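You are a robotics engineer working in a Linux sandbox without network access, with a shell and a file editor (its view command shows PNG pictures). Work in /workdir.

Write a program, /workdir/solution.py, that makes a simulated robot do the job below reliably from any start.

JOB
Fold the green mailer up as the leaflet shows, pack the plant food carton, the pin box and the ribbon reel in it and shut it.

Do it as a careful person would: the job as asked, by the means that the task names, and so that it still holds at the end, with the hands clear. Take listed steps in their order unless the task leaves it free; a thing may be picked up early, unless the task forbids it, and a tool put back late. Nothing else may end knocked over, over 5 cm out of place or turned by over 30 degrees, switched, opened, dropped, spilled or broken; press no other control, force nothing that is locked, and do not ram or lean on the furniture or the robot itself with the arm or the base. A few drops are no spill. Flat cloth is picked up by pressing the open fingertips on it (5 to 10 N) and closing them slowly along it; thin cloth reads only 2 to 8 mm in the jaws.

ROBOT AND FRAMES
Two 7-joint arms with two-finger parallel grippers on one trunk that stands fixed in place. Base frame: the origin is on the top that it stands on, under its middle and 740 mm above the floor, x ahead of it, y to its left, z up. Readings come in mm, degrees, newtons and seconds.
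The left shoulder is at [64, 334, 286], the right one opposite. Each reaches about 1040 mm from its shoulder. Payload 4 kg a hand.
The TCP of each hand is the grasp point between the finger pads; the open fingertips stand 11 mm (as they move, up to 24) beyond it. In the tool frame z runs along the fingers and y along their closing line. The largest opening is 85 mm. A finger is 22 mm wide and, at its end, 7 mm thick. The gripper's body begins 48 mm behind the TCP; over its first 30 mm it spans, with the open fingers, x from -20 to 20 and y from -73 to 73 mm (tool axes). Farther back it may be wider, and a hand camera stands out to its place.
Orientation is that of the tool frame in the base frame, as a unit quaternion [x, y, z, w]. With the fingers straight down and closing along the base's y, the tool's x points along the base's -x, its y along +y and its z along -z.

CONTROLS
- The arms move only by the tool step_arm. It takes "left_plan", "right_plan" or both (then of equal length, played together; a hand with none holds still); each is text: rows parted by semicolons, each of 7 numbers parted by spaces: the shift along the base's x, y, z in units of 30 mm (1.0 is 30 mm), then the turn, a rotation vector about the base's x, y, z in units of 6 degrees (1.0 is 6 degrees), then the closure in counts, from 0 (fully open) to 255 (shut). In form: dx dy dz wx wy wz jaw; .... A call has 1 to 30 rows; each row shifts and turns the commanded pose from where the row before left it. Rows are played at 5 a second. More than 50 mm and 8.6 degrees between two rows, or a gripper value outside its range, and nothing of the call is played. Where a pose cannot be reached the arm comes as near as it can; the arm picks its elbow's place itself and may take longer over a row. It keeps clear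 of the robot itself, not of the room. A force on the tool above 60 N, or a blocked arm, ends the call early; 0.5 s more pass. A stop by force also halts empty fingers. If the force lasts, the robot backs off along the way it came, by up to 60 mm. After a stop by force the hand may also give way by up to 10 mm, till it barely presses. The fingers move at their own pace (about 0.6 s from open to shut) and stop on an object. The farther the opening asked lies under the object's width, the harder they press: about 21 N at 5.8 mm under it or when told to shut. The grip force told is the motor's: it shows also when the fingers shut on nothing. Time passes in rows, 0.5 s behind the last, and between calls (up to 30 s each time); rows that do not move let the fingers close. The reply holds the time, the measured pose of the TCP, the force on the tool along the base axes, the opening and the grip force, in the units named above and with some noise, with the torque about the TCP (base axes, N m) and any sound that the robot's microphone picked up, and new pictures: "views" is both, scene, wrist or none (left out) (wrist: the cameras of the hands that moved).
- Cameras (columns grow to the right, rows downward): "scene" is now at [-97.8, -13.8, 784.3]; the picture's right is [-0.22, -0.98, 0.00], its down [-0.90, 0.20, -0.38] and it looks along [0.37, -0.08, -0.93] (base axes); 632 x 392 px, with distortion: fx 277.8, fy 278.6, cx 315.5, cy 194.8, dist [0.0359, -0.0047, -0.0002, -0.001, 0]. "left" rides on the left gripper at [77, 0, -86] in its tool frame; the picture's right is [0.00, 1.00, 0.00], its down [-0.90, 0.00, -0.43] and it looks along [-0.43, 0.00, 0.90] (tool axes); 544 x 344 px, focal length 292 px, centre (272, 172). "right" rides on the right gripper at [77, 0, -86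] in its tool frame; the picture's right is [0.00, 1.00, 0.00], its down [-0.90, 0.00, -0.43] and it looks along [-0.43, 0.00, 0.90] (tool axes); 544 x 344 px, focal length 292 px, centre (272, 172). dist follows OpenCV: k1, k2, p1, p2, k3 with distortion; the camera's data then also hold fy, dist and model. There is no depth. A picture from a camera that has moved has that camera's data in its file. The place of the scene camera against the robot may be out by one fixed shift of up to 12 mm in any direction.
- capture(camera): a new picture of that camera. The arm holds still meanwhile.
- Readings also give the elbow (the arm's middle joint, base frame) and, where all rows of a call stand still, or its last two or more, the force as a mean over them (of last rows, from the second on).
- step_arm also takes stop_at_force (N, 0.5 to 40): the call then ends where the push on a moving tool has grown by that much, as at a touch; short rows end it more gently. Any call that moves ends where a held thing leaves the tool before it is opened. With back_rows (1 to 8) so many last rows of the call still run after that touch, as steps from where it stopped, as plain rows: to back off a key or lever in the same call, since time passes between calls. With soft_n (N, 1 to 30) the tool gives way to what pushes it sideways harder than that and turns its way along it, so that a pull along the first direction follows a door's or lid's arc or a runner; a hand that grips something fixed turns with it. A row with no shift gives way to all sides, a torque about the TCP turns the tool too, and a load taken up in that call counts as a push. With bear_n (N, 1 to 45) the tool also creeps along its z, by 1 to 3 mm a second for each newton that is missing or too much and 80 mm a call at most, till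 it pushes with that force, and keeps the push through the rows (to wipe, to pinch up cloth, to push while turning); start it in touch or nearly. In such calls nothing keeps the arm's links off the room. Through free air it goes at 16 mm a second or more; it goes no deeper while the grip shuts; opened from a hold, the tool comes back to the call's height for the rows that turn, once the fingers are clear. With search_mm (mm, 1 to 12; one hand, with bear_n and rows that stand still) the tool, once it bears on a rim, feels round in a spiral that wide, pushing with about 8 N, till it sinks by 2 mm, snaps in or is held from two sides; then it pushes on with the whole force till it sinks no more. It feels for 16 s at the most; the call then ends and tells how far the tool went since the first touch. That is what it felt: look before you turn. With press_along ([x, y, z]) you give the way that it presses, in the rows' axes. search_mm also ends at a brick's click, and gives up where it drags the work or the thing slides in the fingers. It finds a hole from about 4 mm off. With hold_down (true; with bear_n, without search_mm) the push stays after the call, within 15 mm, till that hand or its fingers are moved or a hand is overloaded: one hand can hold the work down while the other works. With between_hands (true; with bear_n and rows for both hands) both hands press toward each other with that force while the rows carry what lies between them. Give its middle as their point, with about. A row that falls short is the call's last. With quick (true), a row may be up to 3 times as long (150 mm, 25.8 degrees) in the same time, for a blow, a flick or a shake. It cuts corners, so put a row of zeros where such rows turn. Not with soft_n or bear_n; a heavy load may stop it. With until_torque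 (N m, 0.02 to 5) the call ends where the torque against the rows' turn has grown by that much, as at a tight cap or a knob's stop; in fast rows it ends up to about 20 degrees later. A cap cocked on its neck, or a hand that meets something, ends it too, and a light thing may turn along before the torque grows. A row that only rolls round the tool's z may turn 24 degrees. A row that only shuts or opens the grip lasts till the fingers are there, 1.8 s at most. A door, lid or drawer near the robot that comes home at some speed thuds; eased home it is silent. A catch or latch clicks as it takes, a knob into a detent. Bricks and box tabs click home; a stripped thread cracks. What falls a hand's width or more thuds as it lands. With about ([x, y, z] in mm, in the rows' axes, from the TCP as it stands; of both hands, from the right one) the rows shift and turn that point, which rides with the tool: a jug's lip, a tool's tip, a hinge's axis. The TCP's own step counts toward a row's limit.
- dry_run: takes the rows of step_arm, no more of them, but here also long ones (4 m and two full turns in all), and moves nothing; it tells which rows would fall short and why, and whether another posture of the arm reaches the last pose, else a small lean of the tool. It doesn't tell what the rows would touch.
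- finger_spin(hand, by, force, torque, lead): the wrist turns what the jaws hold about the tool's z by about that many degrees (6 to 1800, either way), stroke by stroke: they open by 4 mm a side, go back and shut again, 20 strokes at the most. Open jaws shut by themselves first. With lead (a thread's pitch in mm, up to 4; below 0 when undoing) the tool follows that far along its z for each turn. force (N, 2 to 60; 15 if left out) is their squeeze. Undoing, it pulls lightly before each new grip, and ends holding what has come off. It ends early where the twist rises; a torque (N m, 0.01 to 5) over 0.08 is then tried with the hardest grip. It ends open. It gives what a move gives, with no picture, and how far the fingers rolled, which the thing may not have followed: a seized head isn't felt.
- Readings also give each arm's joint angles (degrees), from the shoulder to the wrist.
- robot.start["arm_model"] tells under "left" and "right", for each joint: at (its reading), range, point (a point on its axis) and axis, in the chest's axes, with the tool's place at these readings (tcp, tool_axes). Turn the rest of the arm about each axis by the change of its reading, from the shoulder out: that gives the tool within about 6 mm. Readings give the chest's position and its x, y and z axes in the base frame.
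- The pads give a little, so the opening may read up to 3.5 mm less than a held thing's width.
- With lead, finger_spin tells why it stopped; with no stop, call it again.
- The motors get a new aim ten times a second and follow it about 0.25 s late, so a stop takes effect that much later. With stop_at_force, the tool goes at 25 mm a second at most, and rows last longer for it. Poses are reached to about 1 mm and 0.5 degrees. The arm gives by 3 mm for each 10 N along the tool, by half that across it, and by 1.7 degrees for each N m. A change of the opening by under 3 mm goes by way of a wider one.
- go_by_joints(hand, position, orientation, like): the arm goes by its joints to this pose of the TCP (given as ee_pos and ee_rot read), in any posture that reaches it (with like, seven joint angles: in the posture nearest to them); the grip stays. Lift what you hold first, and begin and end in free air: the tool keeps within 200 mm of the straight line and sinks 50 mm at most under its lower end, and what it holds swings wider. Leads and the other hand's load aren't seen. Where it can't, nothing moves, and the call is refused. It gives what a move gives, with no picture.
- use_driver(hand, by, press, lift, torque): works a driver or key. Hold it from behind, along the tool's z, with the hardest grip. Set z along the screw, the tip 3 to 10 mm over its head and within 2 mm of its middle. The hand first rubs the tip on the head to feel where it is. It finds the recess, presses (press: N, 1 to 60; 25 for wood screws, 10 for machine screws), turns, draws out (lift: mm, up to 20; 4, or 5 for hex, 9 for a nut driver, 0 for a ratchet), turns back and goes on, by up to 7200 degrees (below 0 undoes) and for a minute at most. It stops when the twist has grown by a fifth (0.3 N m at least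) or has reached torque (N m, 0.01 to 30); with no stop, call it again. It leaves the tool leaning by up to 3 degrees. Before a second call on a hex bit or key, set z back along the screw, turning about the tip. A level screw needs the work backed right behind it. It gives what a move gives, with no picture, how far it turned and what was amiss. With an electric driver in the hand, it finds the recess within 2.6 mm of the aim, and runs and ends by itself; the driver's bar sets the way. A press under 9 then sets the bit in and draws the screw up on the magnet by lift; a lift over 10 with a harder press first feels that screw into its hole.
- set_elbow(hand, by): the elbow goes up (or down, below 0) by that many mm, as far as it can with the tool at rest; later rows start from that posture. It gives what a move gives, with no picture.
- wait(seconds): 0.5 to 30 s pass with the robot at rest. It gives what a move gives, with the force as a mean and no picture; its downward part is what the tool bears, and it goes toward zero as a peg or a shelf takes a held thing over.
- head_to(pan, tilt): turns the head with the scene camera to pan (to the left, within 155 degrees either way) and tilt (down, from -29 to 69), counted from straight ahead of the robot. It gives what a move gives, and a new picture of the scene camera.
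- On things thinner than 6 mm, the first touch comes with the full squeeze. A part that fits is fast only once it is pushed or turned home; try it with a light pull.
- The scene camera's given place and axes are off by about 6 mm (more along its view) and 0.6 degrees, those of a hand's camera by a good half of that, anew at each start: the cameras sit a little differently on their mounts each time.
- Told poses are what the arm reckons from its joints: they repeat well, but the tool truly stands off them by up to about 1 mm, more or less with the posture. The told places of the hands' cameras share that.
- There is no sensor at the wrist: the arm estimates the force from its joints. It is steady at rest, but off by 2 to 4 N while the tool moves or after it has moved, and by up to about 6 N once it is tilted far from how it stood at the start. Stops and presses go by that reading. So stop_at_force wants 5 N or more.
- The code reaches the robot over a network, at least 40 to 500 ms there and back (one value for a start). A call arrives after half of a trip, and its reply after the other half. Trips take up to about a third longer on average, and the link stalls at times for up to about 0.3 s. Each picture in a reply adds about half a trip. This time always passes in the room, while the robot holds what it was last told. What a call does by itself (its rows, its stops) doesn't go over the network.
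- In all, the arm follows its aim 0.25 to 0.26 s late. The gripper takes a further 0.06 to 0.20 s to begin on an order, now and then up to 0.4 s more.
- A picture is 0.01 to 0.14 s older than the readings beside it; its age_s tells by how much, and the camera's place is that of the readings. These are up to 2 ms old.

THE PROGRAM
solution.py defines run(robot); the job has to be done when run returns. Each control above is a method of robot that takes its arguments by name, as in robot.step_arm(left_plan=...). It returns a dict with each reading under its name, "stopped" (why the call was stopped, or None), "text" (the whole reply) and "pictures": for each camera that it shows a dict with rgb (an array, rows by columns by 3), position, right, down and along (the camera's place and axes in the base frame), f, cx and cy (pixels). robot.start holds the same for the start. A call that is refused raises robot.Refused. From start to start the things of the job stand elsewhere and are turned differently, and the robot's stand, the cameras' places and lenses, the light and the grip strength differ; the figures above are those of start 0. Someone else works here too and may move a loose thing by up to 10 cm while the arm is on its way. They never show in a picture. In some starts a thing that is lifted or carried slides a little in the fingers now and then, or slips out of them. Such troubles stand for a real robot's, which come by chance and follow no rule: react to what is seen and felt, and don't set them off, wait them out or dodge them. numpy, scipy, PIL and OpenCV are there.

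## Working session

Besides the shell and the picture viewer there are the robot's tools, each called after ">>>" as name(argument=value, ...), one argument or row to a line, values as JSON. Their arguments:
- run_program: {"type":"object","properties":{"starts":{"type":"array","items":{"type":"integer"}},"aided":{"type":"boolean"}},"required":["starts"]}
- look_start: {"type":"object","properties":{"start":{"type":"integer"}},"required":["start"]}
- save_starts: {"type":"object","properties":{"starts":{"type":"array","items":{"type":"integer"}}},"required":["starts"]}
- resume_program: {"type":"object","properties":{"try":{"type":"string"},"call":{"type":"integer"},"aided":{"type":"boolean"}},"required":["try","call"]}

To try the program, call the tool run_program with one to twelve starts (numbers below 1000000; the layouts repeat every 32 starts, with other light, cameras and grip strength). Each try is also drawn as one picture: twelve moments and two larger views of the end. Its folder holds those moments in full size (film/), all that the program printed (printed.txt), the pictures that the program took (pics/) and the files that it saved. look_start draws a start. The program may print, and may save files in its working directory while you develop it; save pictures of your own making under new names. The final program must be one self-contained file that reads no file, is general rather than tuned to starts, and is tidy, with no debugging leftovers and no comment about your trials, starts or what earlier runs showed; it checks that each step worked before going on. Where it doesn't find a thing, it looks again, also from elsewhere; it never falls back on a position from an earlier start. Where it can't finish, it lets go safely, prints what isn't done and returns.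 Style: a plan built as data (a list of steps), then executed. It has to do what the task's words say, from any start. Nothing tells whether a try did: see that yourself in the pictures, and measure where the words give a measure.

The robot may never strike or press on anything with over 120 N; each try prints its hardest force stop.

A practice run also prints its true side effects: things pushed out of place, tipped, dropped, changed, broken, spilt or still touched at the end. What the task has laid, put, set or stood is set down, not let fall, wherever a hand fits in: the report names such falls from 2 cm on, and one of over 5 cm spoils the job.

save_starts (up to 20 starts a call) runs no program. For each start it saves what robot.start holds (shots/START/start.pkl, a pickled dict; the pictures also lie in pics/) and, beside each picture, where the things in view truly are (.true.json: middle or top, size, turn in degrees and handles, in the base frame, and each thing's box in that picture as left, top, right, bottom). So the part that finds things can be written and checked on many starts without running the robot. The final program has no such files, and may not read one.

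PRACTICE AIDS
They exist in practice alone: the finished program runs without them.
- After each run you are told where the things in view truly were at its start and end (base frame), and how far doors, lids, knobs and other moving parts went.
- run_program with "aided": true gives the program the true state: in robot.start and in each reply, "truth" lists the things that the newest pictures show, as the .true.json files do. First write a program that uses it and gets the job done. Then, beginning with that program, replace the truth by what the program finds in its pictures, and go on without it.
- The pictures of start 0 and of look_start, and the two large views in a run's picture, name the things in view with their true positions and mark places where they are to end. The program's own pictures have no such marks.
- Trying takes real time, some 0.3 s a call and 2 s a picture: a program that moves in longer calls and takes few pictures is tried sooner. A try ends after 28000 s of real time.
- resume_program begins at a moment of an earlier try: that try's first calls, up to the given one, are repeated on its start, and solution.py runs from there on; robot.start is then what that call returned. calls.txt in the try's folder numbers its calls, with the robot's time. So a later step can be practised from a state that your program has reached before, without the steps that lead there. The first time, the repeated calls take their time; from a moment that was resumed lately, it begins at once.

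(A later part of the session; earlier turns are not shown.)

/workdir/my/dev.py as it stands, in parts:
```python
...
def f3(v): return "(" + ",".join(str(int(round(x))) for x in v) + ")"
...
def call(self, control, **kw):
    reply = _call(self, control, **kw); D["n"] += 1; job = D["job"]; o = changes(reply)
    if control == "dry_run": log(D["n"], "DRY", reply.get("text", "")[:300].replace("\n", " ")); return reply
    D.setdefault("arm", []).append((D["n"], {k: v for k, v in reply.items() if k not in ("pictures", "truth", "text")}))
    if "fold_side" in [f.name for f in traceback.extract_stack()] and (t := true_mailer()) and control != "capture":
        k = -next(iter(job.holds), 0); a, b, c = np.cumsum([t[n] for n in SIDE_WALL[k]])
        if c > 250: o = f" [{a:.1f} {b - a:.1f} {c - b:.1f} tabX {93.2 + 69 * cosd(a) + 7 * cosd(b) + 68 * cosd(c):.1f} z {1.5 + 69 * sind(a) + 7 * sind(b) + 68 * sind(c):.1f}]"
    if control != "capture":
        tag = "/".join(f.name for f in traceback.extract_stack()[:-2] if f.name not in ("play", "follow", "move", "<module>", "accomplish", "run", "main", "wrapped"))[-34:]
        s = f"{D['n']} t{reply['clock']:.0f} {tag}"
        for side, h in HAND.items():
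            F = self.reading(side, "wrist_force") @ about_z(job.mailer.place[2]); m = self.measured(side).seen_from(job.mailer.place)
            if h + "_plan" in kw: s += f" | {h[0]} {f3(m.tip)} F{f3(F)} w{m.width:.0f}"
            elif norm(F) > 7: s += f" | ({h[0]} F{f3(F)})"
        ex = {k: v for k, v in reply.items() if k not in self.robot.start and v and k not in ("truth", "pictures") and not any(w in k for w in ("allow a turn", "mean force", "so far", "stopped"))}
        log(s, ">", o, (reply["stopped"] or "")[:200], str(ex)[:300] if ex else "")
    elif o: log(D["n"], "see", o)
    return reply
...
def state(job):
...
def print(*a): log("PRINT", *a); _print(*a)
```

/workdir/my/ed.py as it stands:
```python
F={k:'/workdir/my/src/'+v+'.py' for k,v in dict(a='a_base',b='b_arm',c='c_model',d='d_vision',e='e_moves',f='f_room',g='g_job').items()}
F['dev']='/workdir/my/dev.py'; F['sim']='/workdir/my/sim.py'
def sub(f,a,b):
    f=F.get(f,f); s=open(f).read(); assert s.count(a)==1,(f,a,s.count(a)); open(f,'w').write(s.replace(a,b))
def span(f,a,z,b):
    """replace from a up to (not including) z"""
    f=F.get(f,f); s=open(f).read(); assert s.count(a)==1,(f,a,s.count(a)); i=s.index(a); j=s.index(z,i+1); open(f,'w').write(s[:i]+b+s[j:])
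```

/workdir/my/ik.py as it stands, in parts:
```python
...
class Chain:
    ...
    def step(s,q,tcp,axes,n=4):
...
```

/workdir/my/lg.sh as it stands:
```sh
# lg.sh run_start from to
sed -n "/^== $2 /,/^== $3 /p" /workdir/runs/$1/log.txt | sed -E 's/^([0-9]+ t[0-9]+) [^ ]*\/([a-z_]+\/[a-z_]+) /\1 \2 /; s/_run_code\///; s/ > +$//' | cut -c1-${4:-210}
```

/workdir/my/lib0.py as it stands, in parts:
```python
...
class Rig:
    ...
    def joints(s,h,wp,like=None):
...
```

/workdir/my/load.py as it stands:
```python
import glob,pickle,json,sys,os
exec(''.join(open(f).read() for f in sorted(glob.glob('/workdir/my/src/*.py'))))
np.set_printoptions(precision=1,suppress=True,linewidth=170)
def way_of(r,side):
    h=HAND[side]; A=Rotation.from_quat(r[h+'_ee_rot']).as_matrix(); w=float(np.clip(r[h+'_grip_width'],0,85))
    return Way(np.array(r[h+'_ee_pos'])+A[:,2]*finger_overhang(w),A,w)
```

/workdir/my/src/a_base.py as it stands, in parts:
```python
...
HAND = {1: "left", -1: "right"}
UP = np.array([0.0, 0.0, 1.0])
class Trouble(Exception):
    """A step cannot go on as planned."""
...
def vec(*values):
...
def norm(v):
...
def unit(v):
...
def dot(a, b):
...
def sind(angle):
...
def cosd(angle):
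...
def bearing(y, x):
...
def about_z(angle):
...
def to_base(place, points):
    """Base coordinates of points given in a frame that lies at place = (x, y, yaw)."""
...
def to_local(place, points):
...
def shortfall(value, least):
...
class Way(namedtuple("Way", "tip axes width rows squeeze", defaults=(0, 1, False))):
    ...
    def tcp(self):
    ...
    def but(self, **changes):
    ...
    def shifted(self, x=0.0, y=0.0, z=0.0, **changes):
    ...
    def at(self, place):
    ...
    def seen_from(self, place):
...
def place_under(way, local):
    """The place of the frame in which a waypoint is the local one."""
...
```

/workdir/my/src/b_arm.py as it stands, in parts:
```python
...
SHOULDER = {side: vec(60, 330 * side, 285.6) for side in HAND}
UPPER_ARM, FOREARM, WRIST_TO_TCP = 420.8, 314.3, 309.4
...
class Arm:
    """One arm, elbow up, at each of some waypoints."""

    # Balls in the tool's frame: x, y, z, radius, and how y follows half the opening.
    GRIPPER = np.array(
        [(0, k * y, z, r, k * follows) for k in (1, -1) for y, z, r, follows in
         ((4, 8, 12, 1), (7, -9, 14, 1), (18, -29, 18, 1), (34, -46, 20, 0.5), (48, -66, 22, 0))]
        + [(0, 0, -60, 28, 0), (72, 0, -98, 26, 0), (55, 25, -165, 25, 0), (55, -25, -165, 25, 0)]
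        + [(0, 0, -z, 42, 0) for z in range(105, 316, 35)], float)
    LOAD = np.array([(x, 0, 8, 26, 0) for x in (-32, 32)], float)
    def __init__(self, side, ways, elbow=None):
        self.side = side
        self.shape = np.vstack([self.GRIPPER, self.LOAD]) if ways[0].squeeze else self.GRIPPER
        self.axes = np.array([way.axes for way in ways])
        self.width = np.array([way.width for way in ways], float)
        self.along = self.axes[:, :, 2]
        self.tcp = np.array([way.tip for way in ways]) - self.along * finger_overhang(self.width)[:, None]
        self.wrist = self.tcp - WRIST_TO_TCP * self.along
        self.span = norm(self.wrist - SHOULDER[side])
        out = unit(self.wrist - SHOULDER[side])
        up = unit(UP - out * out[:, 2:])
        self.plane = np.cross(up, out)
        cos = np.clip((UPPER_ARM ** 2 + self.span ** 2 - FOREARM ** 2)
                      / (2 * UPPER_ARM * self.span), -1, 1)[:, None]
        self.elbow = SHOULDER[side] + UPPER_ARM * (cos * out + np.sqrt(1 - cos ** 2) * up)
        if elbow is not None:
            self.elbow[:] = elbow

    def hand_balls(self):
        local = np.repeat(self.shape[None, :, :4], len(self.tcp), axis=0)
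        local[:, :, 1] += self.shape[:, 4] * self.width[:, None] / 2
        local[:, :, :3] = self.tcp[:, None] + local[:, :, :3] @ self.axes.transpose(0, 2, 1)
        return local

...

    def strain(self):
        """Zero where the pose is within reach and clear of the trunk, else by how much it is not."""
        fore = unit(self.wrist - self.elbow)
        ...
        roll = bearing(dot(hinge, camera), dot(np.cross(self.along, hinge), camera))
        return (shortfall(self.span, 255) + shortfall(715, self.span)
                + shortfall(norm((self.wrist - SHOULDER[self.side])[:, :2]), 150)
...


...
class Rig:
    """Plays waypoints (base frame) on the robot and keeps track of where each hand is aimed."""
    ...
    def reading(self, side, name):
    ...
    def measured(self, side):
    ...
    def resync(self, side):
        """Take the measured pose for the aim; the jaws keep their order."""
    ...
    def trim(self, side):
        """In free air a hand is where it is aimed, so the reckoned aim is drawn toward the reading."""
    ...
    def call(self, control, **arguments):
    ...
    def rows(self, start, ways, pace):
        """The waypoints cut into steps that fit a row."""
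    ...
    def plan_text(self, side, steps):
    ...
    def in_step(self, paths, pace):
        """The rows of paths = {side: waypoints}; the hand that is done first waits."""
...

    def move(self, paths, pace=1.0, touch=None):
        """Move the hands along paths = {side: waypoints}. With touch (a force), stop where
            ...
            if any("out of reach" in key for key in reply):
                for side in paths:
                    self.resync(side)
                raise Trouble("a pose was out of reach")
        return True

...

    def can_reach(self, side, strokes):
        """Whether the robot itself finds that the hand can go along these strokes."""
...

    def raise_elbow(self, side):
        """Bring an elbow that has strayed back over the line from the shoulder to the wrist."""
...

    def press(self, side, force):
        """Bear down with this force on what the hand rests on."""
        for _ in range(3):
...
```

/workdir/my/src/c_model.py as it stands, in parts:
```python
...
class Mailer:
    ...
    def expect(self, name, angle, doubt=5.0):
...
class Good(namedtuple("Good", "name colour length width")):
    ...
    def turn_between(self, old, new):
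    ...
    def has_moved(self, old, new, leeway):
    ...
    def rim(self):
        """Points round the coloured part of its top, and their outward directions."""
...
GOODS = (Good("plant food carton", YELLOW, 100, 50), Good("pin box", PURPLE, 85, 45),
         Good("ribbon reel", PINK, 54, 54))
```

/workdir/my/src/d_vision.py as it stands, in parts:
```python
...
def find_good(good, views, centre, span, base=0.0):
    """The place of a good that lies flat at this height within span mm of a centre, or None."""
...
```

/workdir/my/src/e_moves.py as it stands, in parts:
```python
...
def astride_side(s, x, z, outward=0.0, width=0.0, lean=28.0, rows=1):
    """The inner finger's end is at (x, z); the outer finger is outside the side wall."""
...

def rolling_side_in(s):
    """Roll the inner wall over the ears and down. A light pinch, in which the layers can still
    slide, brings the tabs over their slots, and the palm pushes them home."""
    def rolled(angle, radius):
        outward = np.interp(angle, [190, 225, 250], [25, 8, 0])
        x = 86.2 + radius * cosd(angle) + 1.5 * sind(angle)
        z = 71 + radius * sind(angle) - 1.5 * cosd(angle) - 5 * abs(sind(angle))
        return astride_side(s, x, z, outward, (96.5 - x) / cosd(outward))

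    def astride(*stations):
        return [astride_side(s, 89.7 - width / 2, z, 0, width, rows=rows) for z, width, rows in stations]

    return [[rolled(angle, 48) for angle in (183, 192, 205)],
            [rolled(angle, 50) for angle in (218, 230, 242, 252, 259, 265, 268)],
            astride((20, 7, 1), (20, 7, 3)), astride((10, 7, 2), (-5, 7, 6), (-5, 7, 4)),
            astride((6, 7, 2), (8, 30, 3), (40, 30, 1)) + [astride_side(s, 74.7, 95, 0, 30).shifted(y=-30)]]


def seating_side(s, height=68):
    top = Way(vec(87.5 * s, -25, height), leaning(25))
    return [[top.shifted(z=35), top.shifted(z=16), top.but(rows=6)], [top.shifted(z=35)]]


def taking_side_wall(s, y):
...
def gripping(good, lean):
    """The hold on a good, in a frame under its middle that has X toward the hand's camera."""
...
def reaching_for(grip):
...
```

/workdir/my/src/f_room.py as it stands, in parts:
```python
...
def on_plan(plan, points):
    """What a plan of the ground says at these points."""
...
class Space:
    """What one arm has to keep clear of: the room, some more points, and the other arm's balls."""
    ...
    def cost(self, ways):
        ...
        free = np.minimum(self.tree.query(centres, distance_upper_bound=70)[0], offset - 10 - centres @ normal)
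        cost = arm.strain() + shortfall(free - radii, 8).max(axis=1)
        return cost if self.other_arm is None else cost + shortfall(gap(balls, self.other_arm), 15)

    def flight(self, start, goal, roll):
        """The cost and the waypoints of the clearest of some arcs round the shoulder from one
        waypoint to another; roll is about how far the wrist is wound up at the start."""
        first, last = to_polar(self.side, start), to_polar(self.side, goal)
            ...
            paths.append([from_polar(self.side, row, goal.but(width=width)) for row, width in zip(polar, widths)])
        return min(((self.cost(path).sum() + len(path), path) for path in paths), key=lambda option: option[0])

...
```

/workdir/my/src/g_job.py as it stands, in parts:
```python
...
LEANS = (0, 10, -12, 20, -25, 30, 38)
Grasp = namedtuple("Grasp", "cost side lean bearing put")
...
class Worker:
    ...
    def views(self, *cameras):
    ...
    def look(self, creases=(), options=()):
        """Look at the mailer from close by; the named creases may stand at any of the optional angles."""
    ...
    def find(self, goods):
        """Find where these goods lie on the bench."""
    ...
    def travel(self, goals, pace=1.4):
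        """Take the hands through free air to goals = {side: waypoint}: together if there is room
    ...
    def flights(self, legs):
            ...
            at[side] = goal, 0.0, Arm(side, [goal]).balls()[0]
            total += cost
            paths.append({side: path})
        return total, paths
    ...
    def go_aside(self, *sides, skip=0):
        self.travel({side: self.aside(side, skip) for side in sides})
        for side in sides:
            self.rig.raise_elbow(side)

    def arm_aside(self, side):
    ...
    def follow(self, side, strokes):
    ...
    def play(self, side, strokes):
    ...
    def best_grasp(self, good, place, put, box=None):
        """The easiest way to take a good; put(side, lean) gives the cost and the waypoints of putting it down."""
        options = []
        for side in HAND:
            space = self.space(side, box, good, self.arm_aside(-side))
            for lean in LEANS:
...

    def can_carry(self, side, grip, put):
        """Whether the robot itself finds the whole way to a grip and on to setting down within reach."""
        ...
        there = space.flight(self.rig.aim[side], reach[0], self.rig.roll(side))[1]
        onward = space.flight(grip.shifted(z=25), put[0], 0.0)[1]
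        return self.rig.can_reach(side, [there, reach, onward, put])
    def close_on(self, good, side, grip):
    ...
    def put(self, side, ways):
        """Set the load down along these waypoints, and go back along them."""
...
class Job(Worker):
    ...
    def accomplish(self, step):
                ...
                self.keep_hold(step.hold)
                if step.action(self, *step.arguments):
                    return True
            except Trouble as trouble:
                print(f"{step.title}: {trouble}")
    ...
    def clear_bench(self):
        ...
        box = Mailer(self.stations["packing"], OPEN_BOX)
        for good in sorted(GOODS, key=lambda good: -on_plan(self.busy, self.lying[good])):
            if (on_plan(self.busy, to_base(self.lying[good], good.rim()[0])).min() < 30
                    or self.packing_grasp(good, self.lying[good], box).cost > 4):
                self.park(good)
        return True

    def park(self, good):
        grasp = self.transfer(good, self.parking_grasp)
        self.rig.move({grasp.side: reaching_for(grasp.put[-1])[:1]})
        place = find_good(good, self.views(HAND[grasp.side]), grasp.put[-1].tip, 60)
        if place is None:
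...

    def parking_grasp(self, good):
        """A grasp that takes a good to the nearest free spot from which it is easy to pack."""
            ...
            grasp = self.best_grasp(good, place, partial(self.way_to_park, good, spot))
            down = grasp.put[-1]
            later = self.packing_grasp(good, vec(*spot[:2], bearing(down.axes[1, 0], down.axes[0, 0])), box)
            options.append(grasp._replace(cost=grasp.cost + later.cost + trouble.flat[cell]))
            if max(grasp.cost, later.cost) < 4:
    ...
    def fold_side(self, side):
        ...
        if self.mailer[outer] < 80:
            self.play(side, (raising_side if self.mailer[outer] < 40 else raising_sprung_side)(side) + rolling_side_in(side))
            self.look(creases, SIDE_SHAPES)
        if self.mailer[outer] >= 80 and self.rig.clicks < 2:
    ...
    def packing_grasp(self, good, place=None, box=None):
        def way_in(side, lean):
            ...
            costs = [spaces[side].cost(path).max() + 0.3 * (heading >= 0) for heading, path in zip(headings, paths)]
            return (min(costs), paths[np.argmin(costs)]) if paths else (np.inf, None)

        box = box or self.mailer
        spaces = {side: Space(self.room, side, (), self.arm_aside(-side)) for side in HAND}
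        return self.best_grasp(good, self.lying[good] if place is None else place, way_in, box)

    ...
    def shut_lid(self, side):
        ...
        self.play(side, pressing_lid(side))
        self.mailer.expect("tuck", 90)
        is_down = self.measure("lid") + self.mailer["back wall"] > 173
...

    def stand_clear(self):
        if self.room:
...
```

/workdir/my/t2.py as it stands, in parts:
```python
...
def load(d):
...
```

```bash
cd /workdir; for s in 0 4 29 7; do echo "-- $s"; sed -n '/^== 14 /,$p' runs/049_start$s/log.txt | grep -v FIT | grep -E '^==|WT=|FW=|BW=' | grep -B1 -E 'WT=|FW=|BW=' | grep -v '^--' | sed -E 's/^([0-9]+ t[0-9]+) [^ ]*\/([a-z_]+\/[a-z_]+) /\1 \2 /' | cut -c1-150; done; sed -n '/^== 14 /,/^== 15 /p' runs/049_start0/log.txt | cut -c1-200
```

```text
-- 0
== 14 slide the box to the middle (call 187, cpu 10)
198 t347 carry/let_go | l (90,-25,100) F(0,0,0) w30 >  @gre=243,32,2,90,0 LWT=78  
== 15 roll the second side wall in (call 202, cpu 10)
207 t365 _run_code/fold_side | (l F(0,1,8)) | r (-95,8,83) F(3,1,-1) w77 >  RWT=10 RIW=58 LBE=90 ROW=88  
208 t366 _run_code/fold_side | (l F(0,0,8)) | r (-69,8,70) F(-1,1,0) w59 >  RWT=12 RIW=77 ROW=90  
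== 16 pack the plant food carton (call 218, cpu 11)
235 t416 put/release | r (0,-26,112) F(2,2,-1) w58 >  @gre=242,34,2,91,0 FW=84  
== 20 fold the second wing in (call 284, cpu 14)
285 t503 keep_hold/let_go | l (88,-45,100) F(0,0,-1) w30 >  LWT=75  
== 21 fold the tuck flap (call 302, cpu 15)
303 t531 keep_hold/let_go | r (-89,-45,100) F(2,2,-1) w30 >  @gre=240,37,2,92,0 @pla=239,37,11,-88,0 @pin=237,38,27,92,0 @rib=238,38,43,104,0 RWT=78  
-- 4
== 14 slide the box to the middle (call 217, cpu 14)
218 t448 keep_hold/let_go | r (-90,1,89) F(-1,1,0) w30 >  BW=83  
== 15 roll the second side wall in (call 232, cpu 14)
237 t485 _run_code/fold_side | (l F(0,1,9)) | r (-96,8,83) F(-1,2,2) w77 >  RWT=10 RIW=59 ROW=87  
238 t487 _run_code/fold_side | (l F(-1,1,10)) | r (-69,8,70) F(-4,1,0) w58 >  RWT=12 RIW=77 ROW=90  
== 16 pack the plant food carton (call 254, cpu 15)
271 t544 put/release | l (-1,-26,112) F(0,1,-1) w58 >  @gre=242,31,2,90,0 FW=85  
== 20 fold the second wing in (call 321, cpu 17)
322 t643 keep_hold/let_go | l (90,-45,100) F(1,0,-1) w30 >  LWT=75 LIW=104  
-- 29
== 14 slide the box to the middle (call 244, cpu 16)
245 t490 keep_hold/let_go | r (-90,3,90) F(1,2,0) w30 >  BW=83  
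255 t509 carry/let_go | l (90,-26,100) F(-1,1,1) w30 >  @gre=242,32,2,90,0 LWT=78  
== 15 roll the second side wall in (call 259, cpu 17)
264 t529 _run_code/fold_side | (l F(0,2,16)) | r (-95,7,83) F(1,3,3) w77 >  RWT=10 RIW=60 ROW=87  
== 16 pack the plant food carton (call 274, cpu 17)
291 t580 put/release | l (-1,-25,113) F(1,2,-2) w58 >  @gre=240,30,2,90,0 @pla=238,30,11,-90,0 FW=82  
== 20 fold the second wing in (call 341, cpu 20)
342 t690 keep_hold/let_go | l (89,-46,99) F(0,3,1) w30 >  @gre=239,29,2,89,0 @pla=238,29,11,-91,0 @pin=238,30,27,-90,0 LWT=76  
== 21 fold the tuck flap (call 359, cpu 21)
360 t723 keep_hold/let_go | r (-90,-44,100) F(0,0,1) w30 >  @rib=238,30,43,-174,0 RWT=78  
== 22 shut the lid (call 376, cpu 22)
384 t772 _run_code/shut_lid | l (9,-22,81) F(1,3,15) w56 | (r F(0,2,18)) >  L=85 RWT=81 T=88  
-- 7
== 14 slide the box to the middle (call 224, cpu 16)
235 t504 carry/let_go | l (91,-25,100) F(-3,-1,2) w30 >  @gre=243,32,2,90,0 LWT=79  
== 15 roll the second side wall in (call 239, cpu 16)
244 t525 _run_code/fold_side | (l F(-2,0,11)) | r (-95,7,82) F(-1,1,3) w76 >  RWT=11 RIW=60 ROW=86  
== 16 pack the plant food carton (call 254, cpu 17)
272 t588 put/release | l (1,-25,112) F(-2,0,2) w58 >  @gre=242,33,2,90,0 FW=84  
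== 20 fold the second wing in (call 322, cpu 19)
323 t697 keep_hold/let_go | l (87,-45,100) F(-2,0,0) w30 >  @gre=243,34,2,90,0 @pla=242,35,11,91,0 @pin=241,36,27,91,0 LWT=76  
== 21 fold the tuck flap (call 340, cpu 20)
341 t729 keep_hold/let_go | r (-89,-47,101) F(-2,1,2) w30 >  @rib=242,36,43,-103,0 RWT=78  
== 22 shut the lid (call 357, cpu 21)
360 t772 _run_code/shut_lid | l (9,45,169) F(-3,2,3) w20 | (r F(1,4,18)) >  L=25 BW=85  
== 14 slide the box to the middle (call 187, cpu 10)
188 t330 as_main/_run_code/keep_hold/let_go | r (-88,1,89) F(2,0,-2) w30 >   
189 t332 run_code/keep_hold/look/travel/fly | r (-136,-45,215) F(0,1,-1) w85 >   
  FIT 0.83 (310,-138,89) err[-1.9, -0.8, -0.0] LWT=83/79 LIW=96/100 RBE=126/90
193 t335 run_code/carry/go_aside/travel/fly | r (-311,-105,370) F(-1,1,0) w85 >   
194 t337 un_code/carry/take_hold/travel/fly | l (89,-25,99) F(-1,0,0) w30 >   
195 t340 _as_main/_run_code/carry/take_hold | l (90,-5,45) F(0,0,0) w30 >   
196 t342 _as_main/_run_code/carry/take_hold | l (90,-6,44) F(2,2,8) w10 >   
197 t345 run_module_as_main/_run_code/carry | l (256,68,44) F(-3,-2,9) w10 >  @gre=244,29,2,90,0  
198 t347 ule_as_main/_run_code/carry/let_go | l (90,-25,100) F(0,0,0) w30 >  @gre=243,32,2,90,0 LWT=78  
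199 t351 in/_run_code/carry/look/travel/fly | l (136,-45,214) F(0,0,-1) w85 | r (-135,-45,215) F(2,-1,-1) w85 >   
  FIT 0.82 (242,31,90) err[-1.4, -0.9, 0.5] LWT=83/78 LIW=96/102 RBE=126/90
== 15 roll the second side wall in (call 202, cpu 10)
```

```bash
cd /workdir && grep -B7 -A12 "in the way of setting" runs/049_start3/log.txt | sed -E 's/^([0-9]+ t[0-9]+) [^ ]*\/([a-z_]+\/[a-z_]+) /\1 \2 /' | cut -c1-190; for s in 4 17 29 26; do echo "-- $s"; sh my/lg.sh 049_start$s 1 2 150 | grep -E 'GOOD|GRASP|PRINT|short|left the' | head -14; done
```

```text
  GRASP pin box right (261,105,4) (65,479,4,0,0,-13)
30 t50 close_on/close_on | r (356,-49,3) F(0,1,0) w74 >   
31 t53 close_on/close_on | r (356,-49,28) F(0,0,-1) w44 >  @pin=263,108,34,-128,0  
32 t60 travel/fly | r (-237,-106,33) F(0,1,0) w44 >  @pin=383,-481,38,147,0  
33 t62 travel/fly | r (-323,33,34) F(-1,1,0) w44 >  @pin=252,-583,40,120,0  
34 t62 park/transfer | r (-324,33,18) F(0,2,1) w44 >  @pin=253,-583,8,120,0  
35 t64 transfer/put | r (-324,33,15) F(0,1,3) w0 >  @pin=251,-584,8,120,0 stopped in row 2 (right hand): the force on the tool changed by as much as was asked; the commanded pose now lies on
PRINT make room on the bench: something is in the way of setting down
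36 t65 _run_code/recover | l (684,-234,373) F(-3,-1,0) w85 >   
37 t68 _run_code/recover | r (-324,33,143) F(0,0,0) w10 >   
38 t71 travel/fly | r (-211,-139,370) F(-3,1,0) w85 >   
39 t72 outlooks/go_aside >   
40 t74 clear_bench/find >   
  GOOD plant food carton (74,-548,147) (80,-550,147)
  GOOD pin box (244,-582,120) (251,-584,120)
  GOOD ribbon reel (307,294,0) (312,294,10)
== 2 slide the blank to the middle (call 42, cpu 6)
  FIT 0.94 (249,-254,96) err[-5.2, 1.0, -0.0] 
44 t82 travel/fly | l (90,27,53) F(-1,-1,-1) w0 | r (-70,9,53) F(-3,0,-1) w0 >   
45 t88 slide_blank/drag | l (196,30,6) F(-6,-1,4) w0 | r (37,27,6) F(-5,-2,11) w0 >  @gre=232,-180,2,93,0  
-- 4
  GOOD plant food carton (274,439,3) (274,437,3)
  GOOD pin box (16,-193,141) (16,-197,-39)
  GOOD ribbon reel (220,-57,0) (221,-61,-45)
  GOOD pin box (15,-197,141) (16,-197,-39)
  GOOD pin box (15,-196,141) (16,-197,-39)
  GRASP pin box left (15,-197,4) (-95,529,4,0,0,-124)
  GOOD pin box (460,-130,140) (458,-130,140)
  GOOD ribbon reel (220,-60,0) (221,-61,-45)
  GOOD ribbon reel (220,-60,0) (221,-61,-45)
  GRASP ribbon reel right (220,-60,4) (59,314,4,0,0,-59)
  GOOD ribbon reel (429,-338,0) (430,-340,-45)
-- 17
  GOOD plant food carton (179,614,112) (180,613,112)
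  GOOD pin box (130,-142,154) (127,-145,154)
  GOOD ribbon reel (295,-8,0) (292,-12,-77)
  GOOD ribbon reel (292,-10,0) (292,-12,-77)
  GOOD ribbon reel (292,-11,0) (292,-12,-77)
  GRASP ribbon reel right (292,-10,4) (54,396,4,0,0,-54)
  GOOD ribbon reel (459,-158,0) (460,-160,-58)
  GOOD pin box (125,-144,154) (127,-145,154)
  GOOD pin box (126,-144,154) (127,-145,154)
  GRASP pin box left (125,-144,6) (-76,520,6,0,-12,-130)
  GOOD pin box (461,-279,120) (460,-279,-60)
-- 29
  GOOD plant food carton (61,176,120) (60,176,-59)
  GOOD pin box (43,-534,-3) (43,-536,177)
  GOOD ribbon reel (322,-416,0) (322,-419,-155)
  GOOD pin box (44,-533,-3) (43,-536,177)
  GOOD pin box (45,-532,-3) (43,-536,177)
  GRASP pin box right (44,-533,9) (-55,257,9,0,30,52)
  GOOD pin box (73,-609,100) (70,-608,100)
  GOOD ribbon reel (323,-416,0) (322,-419,-155)
  GOOD ribbon reel (323,-416,0) (322,-419,-155)
  GRASP ribbon reel right (323,-416,5) (-15,331,5,0,10,15)
  GOOD ribbon reel (342,-427,0) (339,-430,-174)
  GOOD plant food carton (61,175,121) (60,176,-59)
  GOOD plant food carton (61,175,121) (60,176,-59)
  GRASP plant food carton left (61,175,7) (-77,259,7,0,20,18)
-- 26
  GOOD plant food carton (22,-124,57) (15,-127,-122)
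  GOOD pin box (513,-596,5) (519,-592,4)
  GOOD ribbon reel (515,-452,0) (521,-448,144)
  GOOD plant food carton (12,-132,58) (15,-127,-122)
  GOOD plant food carton (13,-131,58) (15,-127,-122)
  GRASP plant food carton left (12,-132,4) (-96,465,4,0,0,-26)
  GOOD plant food carton (401,171,160) (395,172,-20)
```

```bash
cd /workdir && cat > /tmp/edit2.py <<'EOF'
import sys; sys.path.insert(0,'/workdir/my')
from ed import *
sub('b','"""One arm, elbow up, at each of some waypoints."""','"""One arm at each of some waypoints, its elbow up or as near as can be to a given place."""')
span('b','        up = unit(UP - out * out[:, 2:])','    def hand_balls','''        toward = UP if elbow is None else elbow - SHOULDER[side]
        up = unit(toward - out * dot(out, toward)[:, None])
        cos = np.clip((UPPER_ARM ** 2 + self.span ** 2 - FOREARM ** 2)
                      / (2 * UPPER_ARM * self.span), -0.999, 0.999)[:, None]
        self.elbow = SHOULDER[side] + UPPER_ARM * (cos * out + np.sqrt(1 - cos ** 2) * up)

''')
span('b','    def strain(self):','''        return (shortfall(self.span, 255)''','''    def joints(self):
        """The joint angles: each is the angle between the axes of the joints on either side of it."""
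        links = [UP, unit(self.elbow - SHOULDER[self.side]), unit(self.wrist - self.elbow), self.along]
        shoulder, elbow, wrist = (unit(np.cross(a, b)) for a, b in zip(links, links[1:]))
        shoulder *= np.sign(dot(shoulder, elbow))[:, None]
        axes = [vec(0, 1, 0), UP, shoulder, links[1], elbow, links[2], wrist, links[3], -self.axes[:, :, 1]]
        angles = [bearing(dot(np.cross(a, c), b), dot(a, c)) for a, b, c in zip(axes, axes[1:], axes[2:])]
        return np.transpose(angles) * vec(-self.side, 1, self.side, 1, self.side, 1, self.side)

    def strain(self):
        """Zero where the pose is within reach and clear of the trunk, else by how much it is not."""
        twist, bend, roll = self.joints().T[4:]
''')
span('b','    def move(self, paths, pace=1.0, touch=None):','    def can_reach','''    def move(self, paths, pace=1.0, touch=None, resumes=8):
        """Move the hands along paths = {side: waypoints}. With touch (a force), stop where
        something is met. Gives whether the move ran to its end."""
        steps = self.in_step(paths, pace)
        for first in range(0, max(map(len, steps.values())), self.MAX_ROWS):
            part = {side: rows[first:first + self.MAX_ROWS] for side, rows in steps.items()}
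            plans = {f"{HAND[side]}_plan": self.plan_text(side, rows) for side, rows in part.items()}
            reply = self.call("step_arm", **plans, **({"stop_at_force": touch} if touch else {}))
            self.aim.update({side: rows[-1] for side, rows in part.items()})
            if reply["stopped"]:
                left_over = {side: rows[first:] for side, rows in steps.items()}
                return self.after_stop(reply["stopped"], left_over, pace, touch, resumes)
            if any("out of reach" in key for key in reply):
                for side in paths:
                    self.resync(side)
                raise Trouble("a pose was out of reach")
        return True

    def after_stop(self, reason, steps, pace, touch, resumes):
        """A stop takes both hands' aims back to where they are. Card that slips out from
        between open fingers is no reason to halt, so such a move is played to its end."""
        resting = {side: [aim] for side, aim in self.aim.items() if side not in steps}
        for side in HAND:
            self.resync(side)
        if resumes and "left the tool" in reason and not any(self.aim[side].squeeze for side in HAND):
            row = int(reason.split("row ")[1].split()[0]) if "row " in reason else self.MAX_ROWS
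            rest = {side: rows[row:] or rows[-1:] for side, rows in steps.items()}
            return self.move({**resting, **rest}, pace, touch, resumes - 1)
        if touch and "as was asked" in reason:
            return False
        raise Trouble(reason)

''')
span('b','    def raise_elbow(self, side):','    def press(self, side, force):','''    def take_posture(self, side, joints):
        """Rows let the elbow stray. Swing it to these joint angles, by steps so small that the hand keeps still."""
        now, aim = self.reading(side, "joint angles"), self.aim[side]
        if abs(joints[0] - now[0]) < 11:
            return
        with suppress(Trouble):
            for like in np.linspace(now, joints, 2 + int(abs(joints - now).max() / 30))[1:]:
                if self.call("go_by_joints", hand=HAND[side], position=aim.tcp.tolist(), like=like.tolist(),
                             orientation=Rotation.from_matrix(aim.axes).as_quat().tolist())["stopped"]:
                    return self.resync(side)

    def pinch_lightly(self, side, width, force):
        """Set the jaws so that they close to under this width with less than this force."""
        for _ in range(5):
            too_hard, too_wide = self.reading(side, "gripper_force") - force, self.reading(side, "grip_width") - width
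            if max(too_hard, too_wide) < 0:
                return
            change = np.clip(too_hard / 6, 0, 0.7) + 1 / 3 if too_hard >= 0 else -np.clip(too_wide, 0, 0.7) - 1 / 3
            self.move({side: [self.aim[side].but(width=self.aim[side].width + change, rows=3)]})

''')
# room
sub('f','''        cost = arm.strain() + shortfall(free - radii, 8).max(axis=1)
''','''        free = (free - radii).min(axis=1)
        cost = arm.strain() + shortfall(free, 8) + 5 * shortfall(free, -4)
''')
sub('f','''    def flight(self, start, goal, roll):
        """The cost and the waypoints of the clearest of some arcs round the shoulder from one
        waypoint to another; roll is about how far the wrist is wound up at the start."""''','''    def posture(self, way):
        """Joint angles for a waypoint: the elbow up, or turned a little away from a frame that is near."""
        arm, shoulder = Arm(self.side, [way]), SHOULDER[self.side]
        normal, offset = self.room.back
        if offset - arm.elbow[0] @ normal < 260:
            away = 12 * np.sign(np.cross(normal, arm.wrist[0] - shoulder)[2])
            arm = Arm(self.side, [way], shoulder + about_z(away) @ (arm.elbow[0] - shoulder))
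        return arm.joints()[0]

    def flight(self, start, goal, roll=0.0):
        """The cost and the waypoints of the clearest of some arcs round the shoulder from one
        waypoint to another; roll is about how far the wrist is wound up at the start."""''')
sub('f','''        return min(((self.cost(path).sum() + len(path), path) for path in paths), key=lambda option: option[0])''',
'''        return min(((self.cost(path).sum(), path) for path in paths), key=lambda option: option[0] + len(option[1]))''')
sub('g','''        for side in paths:
            self.rig.trim(side)
''','''        for side in paths:
            self.rig.trim(side)
            self.rig.take_posture(side, Space(self.room, side).posture(self.rig.aim[side]))
''')
sub('g','''            total += cost
''','''            total += cost + len(path)
''')
sub('g','''        for side in sides:
            self.rig.raise_elbow(side)
''','')
sub('g',"put[0], 0.0)[1]","put[0])[1]")
span('g','''        options = []
        for side in HAND:
            space = self.space(side, box, good''','    def can_carry','''        options, spaces = [], {side: self.space(side, box, good, self.arm_aside(-side)) for side in HAND}
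        for side, lean in itertools.product(HAND, LEANS):
            cost, ways = put(side, lean)
            cost += sum(20 / (1 + abs(lean - other) / 8) for *which, other in self.refused if which == [good, side])
            for heading in place[2] + np.arange(0, 360, 30 if good.is_round else 180):
                reach = reaching_for(gripping(good, lean).at(vec(*place[:2], heading)))
                effort = abs(lean) / 50 + norm(reach[-1].tip - SHOULDER[side]) / 500
                options.append(Grasp(cost + spaces[side].cost(reach).max() + effort, side, lean, heading, ways))
        carried = []
        for grasp in sorted(options, key=lambda grasp: grasp.cost)[:5]:
            lifted = gripping(good, grasp.lean).at(vec(*place[:2], grasp.bearing)).shifted(z=25)
            amiss = spaces[grasp.side].flight(lifted, grasp.put[0])[0]
            carried.append(grasp._replace(cost=grasp.cost + amiss / 4))
            if amiss < 2:
                break
        return min(carried, key=lambda grasp: grasp.cost)

    def pick(self, good, choose):
        """Take a good from the bench; choose(good) gives the grasp for where it lies. Gives that grasp."""
        glares = False
        for _ in range(6):
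            place, grasp = self.lying[good], choose(good)
            grip = self.close_in(good, grasp, glares)
            if grip:
                self.close_on(good, grasp.side, grip)
                return grasp
            if good not in self.lying:
                self.find([good])
                glares = not good.has_moved(place, self.lying[good], 9)
        raise Trouble(f"the hand could not get at the {good.name}")

    def close_in(self, good, grasp, glares):
        """Bring the open hand down to a good, looking at it from above and again from close by.
        Gives the grip, or None if the good has gone elsewhere or the arm cannot make this grasp."""
        side, place, hold = grasp.side, self.lying[good], gripping(good, grasp.lean)
        grip = hold.at(vec(*place[:2], grasp.bearing))
        self.go_aside(-side)
        if not self.can_carry(side, grip, grasp.put):
            self.refused.append((good, side, grasp.lean))
            return None
        self.travel({side: reaching_for(grip)[0]})
        if not self.is_still_there(good, side, 20, glares):
            return None
        grip = hold.at(vec(*self.lying[good][:2], grasp.bearing + good.turn_between(place, self.lying[good])))
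        above, *lower, _ = reaching_for(grip)
        self.rig.move({side: lower})
        if not self.is_still_there(good, side, 7, glares):
            self.rig.move({side: [above]})
            return None
        return grip

    def is_still_there(self, good, side, leeway, glares=False):
        """Look at a good with one hand's camera and note where it lies. If it does not show, its place
        is forgotten, unless it glares: then it was seen there from afar though not from close by."""
        place = self.lying[good]
        seen = find_good(good, self.views(HAND[side]), place, 140)
        if seen is None:
            if not glares:
                del self.lying[good]
            return glares
        self.lying[good] = seen
        return not good.has_moved(place, seen, leeway)

''')
span('g','''        place = find_good(good, self.views(HAND[grasp.side]), grasp.put[-1].tip, 60)''','    def parking_grasp','''        self.lying[good] = place_under(grasp.put[-1], gripping(good, grasp.lean))
        if not self.is_still_there(good, grasp.side, 25):
            self.find([good])

''')
sub('g','''            down = grasp.put[-1]
            later = self.packing_grasp(good, vec(*spot[:2], bearing(down.axes[1, 0], down.axes[0, 0])), box)
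''','''            later = self.packing_grasp(good, place_under(grasp.put[-1], gripping(good, grasp.lean)), box)
''')
span('g','''        for good in sorted(GOODS, key=lambda good: -on_plan''','    def park(self, good):','''        for good in sorted(GOODS, key=lambda good: -on_plan(self.busy, self.lying[good])):
            if self.room_round(good) < 30 or self.packing_grasp(good, self.lying[good], box).cost > 4:
                self.park(good)
        return min(map(self.room_round, GOODS)) > 20 - 7 * self.attempt

    def room_round(self, good):
        """How far a good lies from where the work is done."""
        return on_plan(self.busy, to_base(self.lying[good], good.rim()[0])).min()

''')
sub('g','''            return (min(costs), paths[np.argmin(costs)]) if paths else (np.inf, None)

        box = box or self.mailer
''','''            x, y, _ = to_local(box.place, vec(*place[:2], 0))
            over_the_lid = side * x < 100 and y > 60
            return (min(costs) + 12 * over_the_lid, paths[np.argmin(costs)]) if paths else (np.inf, None)

        box, place = box or self.mailer, self.lying[good] if place is None else place
''')
sub('g','return self.best_grasp(good, self.lying[good] if place is None else place, way_in, box)','return self.best_grasp(good, place, way_in, box)')
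sub('g','''                if step.action(self, *step.arguments):
''','''                if step.action(self, *step.arguments):
                    self.mailer.doubt = np.minimum(self.mailer.doubt, 1.5)
''')
span('g','''        self.mailer.expect("tuck", 90)''','    def stand_clear','''        shut = 180 - self.mailer["back wall"]
        self.look(["lid", "tuck"], [(shut - ajar, 86) for ajar in (0, *range(16, 100, 7))]
                  + [(shut, tuck_outside) for tuck_outside in range(30, 70, 12)])
        return self.mailer["lid"] > shut - 10 and self.mailer["tuck"] > 75

''')
# side roll
span('e','def rolling_side_in(s):','def seating_side','''def rolling_side_in(s):
    """Roll the inner wall over the ears and down, till its tabs are over their slots."""
    def rolled(angle, radius):
        outward = np.interp(angle, [190, 225, 250], [25, 8, 0])
        x = 86.2 + radius * cosd(angle) + 1.5 * sind(angle)
        z = 71 + radius * sind(angle) - 1.5 * cosd(angle) - 5 * abs(sind(angle))
        return astride_side(s, x, z, outward, (96.5 - x) / cosd(outward))

    return [[rolled(angle, 48) for angle in (183, 192, 205)],
            [rolled(angle, 50) for angle in (218, 230, 242, 252, 259, 265, 268)],
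            [astride_side(s, 85.7, 20, 0, 8, rows=rows) for rows in (1, 3)]]


def pushing_side_home(s, pinch):
    """The palm pushes the tabs into their slots; the jaws keep the opening that they have."""
    def astride(*stations):
        return [astride_side(s, 90.2 - width / 2, z, 0, width, rows=rows) for z, width, rows in stations]

    return [astride((10, pinch, 2), (-8, pinch, 7), (-8, pinch, 4)),
            astride((6, pinch, 2), (8, 30, 3), (40, 30, 1)) + [astride_side(s, 75, 95, 0, 30).shifted(y=-30)]]


''')
sub('g','''            self.play(side, (raising_side if self.mailer[outer] < 40 else raising_sprung_side)(side) + rolling_side_in(side))
''','''            raising = raising_side if self.mailer[outer] < 40 else raising_sprung_side
            self.play(side, raising(side) + rolling_side_in(side))
            self.rig.pinch_lightly(side, 11.2, 10)      # squeezed harder, the layers cannot slide
            self.follow(side, pushing_side_home(side, self.rig.aim[side].width))
''')
sub('dev','''w{m.width:.0f}"''','''w{m.width:.0f}" + (f" ({m.width:.1f} g{self.reading(side, 'gripper_force'):.0f})" if 8 < m.width < 13 else "")
            elif kw.get("hand") == h: s += f" | {h[0]} J {f3(m.tip - self.aim[side].seen_from(job.mailer.place).tip)} q{f3(self.reading(side, 'joint angles'))} like{f3(kw['like'][::2])}"''')
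EOF
python3 /tmp/edit2.py && cat > /tmp/g4.py <<'EOF'
exec(open('/workdir/my/load.py').read())
A=dict(pickle.load(open(f'/workdir/runs/049_start26/state.pkl','rb'))['arm'])
for n in (11,62,130,140,149,160,185,208):
    rig=Rig.__new__(Rig); rig.reply=A[n]
    for side in HAND: print(n,side,rig.reading(side,'joint angles').round(),Arm(side,[rig.measured(side)],rig.reading(side,'elbow')).joints()[0].round())
EOF
python3 /tmp/g4.py
```

```text
11 1 [89. 32. -8. 99.  6. 49. 23.] [ 88.  32. -11. 100.   7.  49.  21.]
11 -1 [-15.  21.   0.  70.   5. 107.  16.] [-17.  21.  -3.  70.   6. 107.  14.]
62 1 [ 83.  34.  15. 123. -26.  26. -56.] [ 81.  35.  13. 123. -24.  25. -59.]
62 -1 [ 27.   1.  -2. 123.  -2.  62. -18.] [-22.   1. -52. 123.  -2.  62. -20.]
130 1 [ 51.  37.  23. 141. -52.  35.  12.] [ 49.  38.  21. 140. -52.  34.  11.]
130 -1 [  10.   76.  -87.  145.   82.   76. -144.] [-172.  -75.   89.  146.   79.   77. -144.]
140 1 [ 66.  41.  17. 124. -63.  47.  -2.] [ 65.  41.  15. 124. -63.  46.  -3.]
140 -1 [  10.   76.  -87.  144.   82.   76. -144.] [-172.  -75.   89.  146.   79.   77. -144.]
149 1 [ 82.   8.  34. 116. -11.  61. -52.] [ 76.   9.  27. 115. -11.  61. -53.]
149 -1 [ -21.   66. -122.  121.   46.  100. -104.] [ 157.  -65.   54.  122.   43.  101. -105.]
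160 1 [ 72.  21.  35. 100. -18.  68. -43.] [ 70.  22.  31.  99. -17.  67. -44.]
160 -1 [ 15.  11.  -0. 110.   0.  64.  -4.] [ 11.  11.  -5. 111.   1.  65.  -6.]
185 1 [  8.  20.  -6. 137. -46.  40.  20.] [  6.  20.  -9. 137. -45.  39.  19.]
185 -1 [ 19.  37.  -4. 124.  -2.  36. -10.] [ 17.  37.  -6. 125.  -0.  36. -13.]
208 1 [-15.  43. -39. 139. -23.  12.  -1.] [-17.  42. -42. 140. -19.  11.  -6.]
208 -1 [ 18.  37.  -4. 124.  -2.  36. -10.] [ 17.  37.  -6. 125.  -0.  36. -13.]
```

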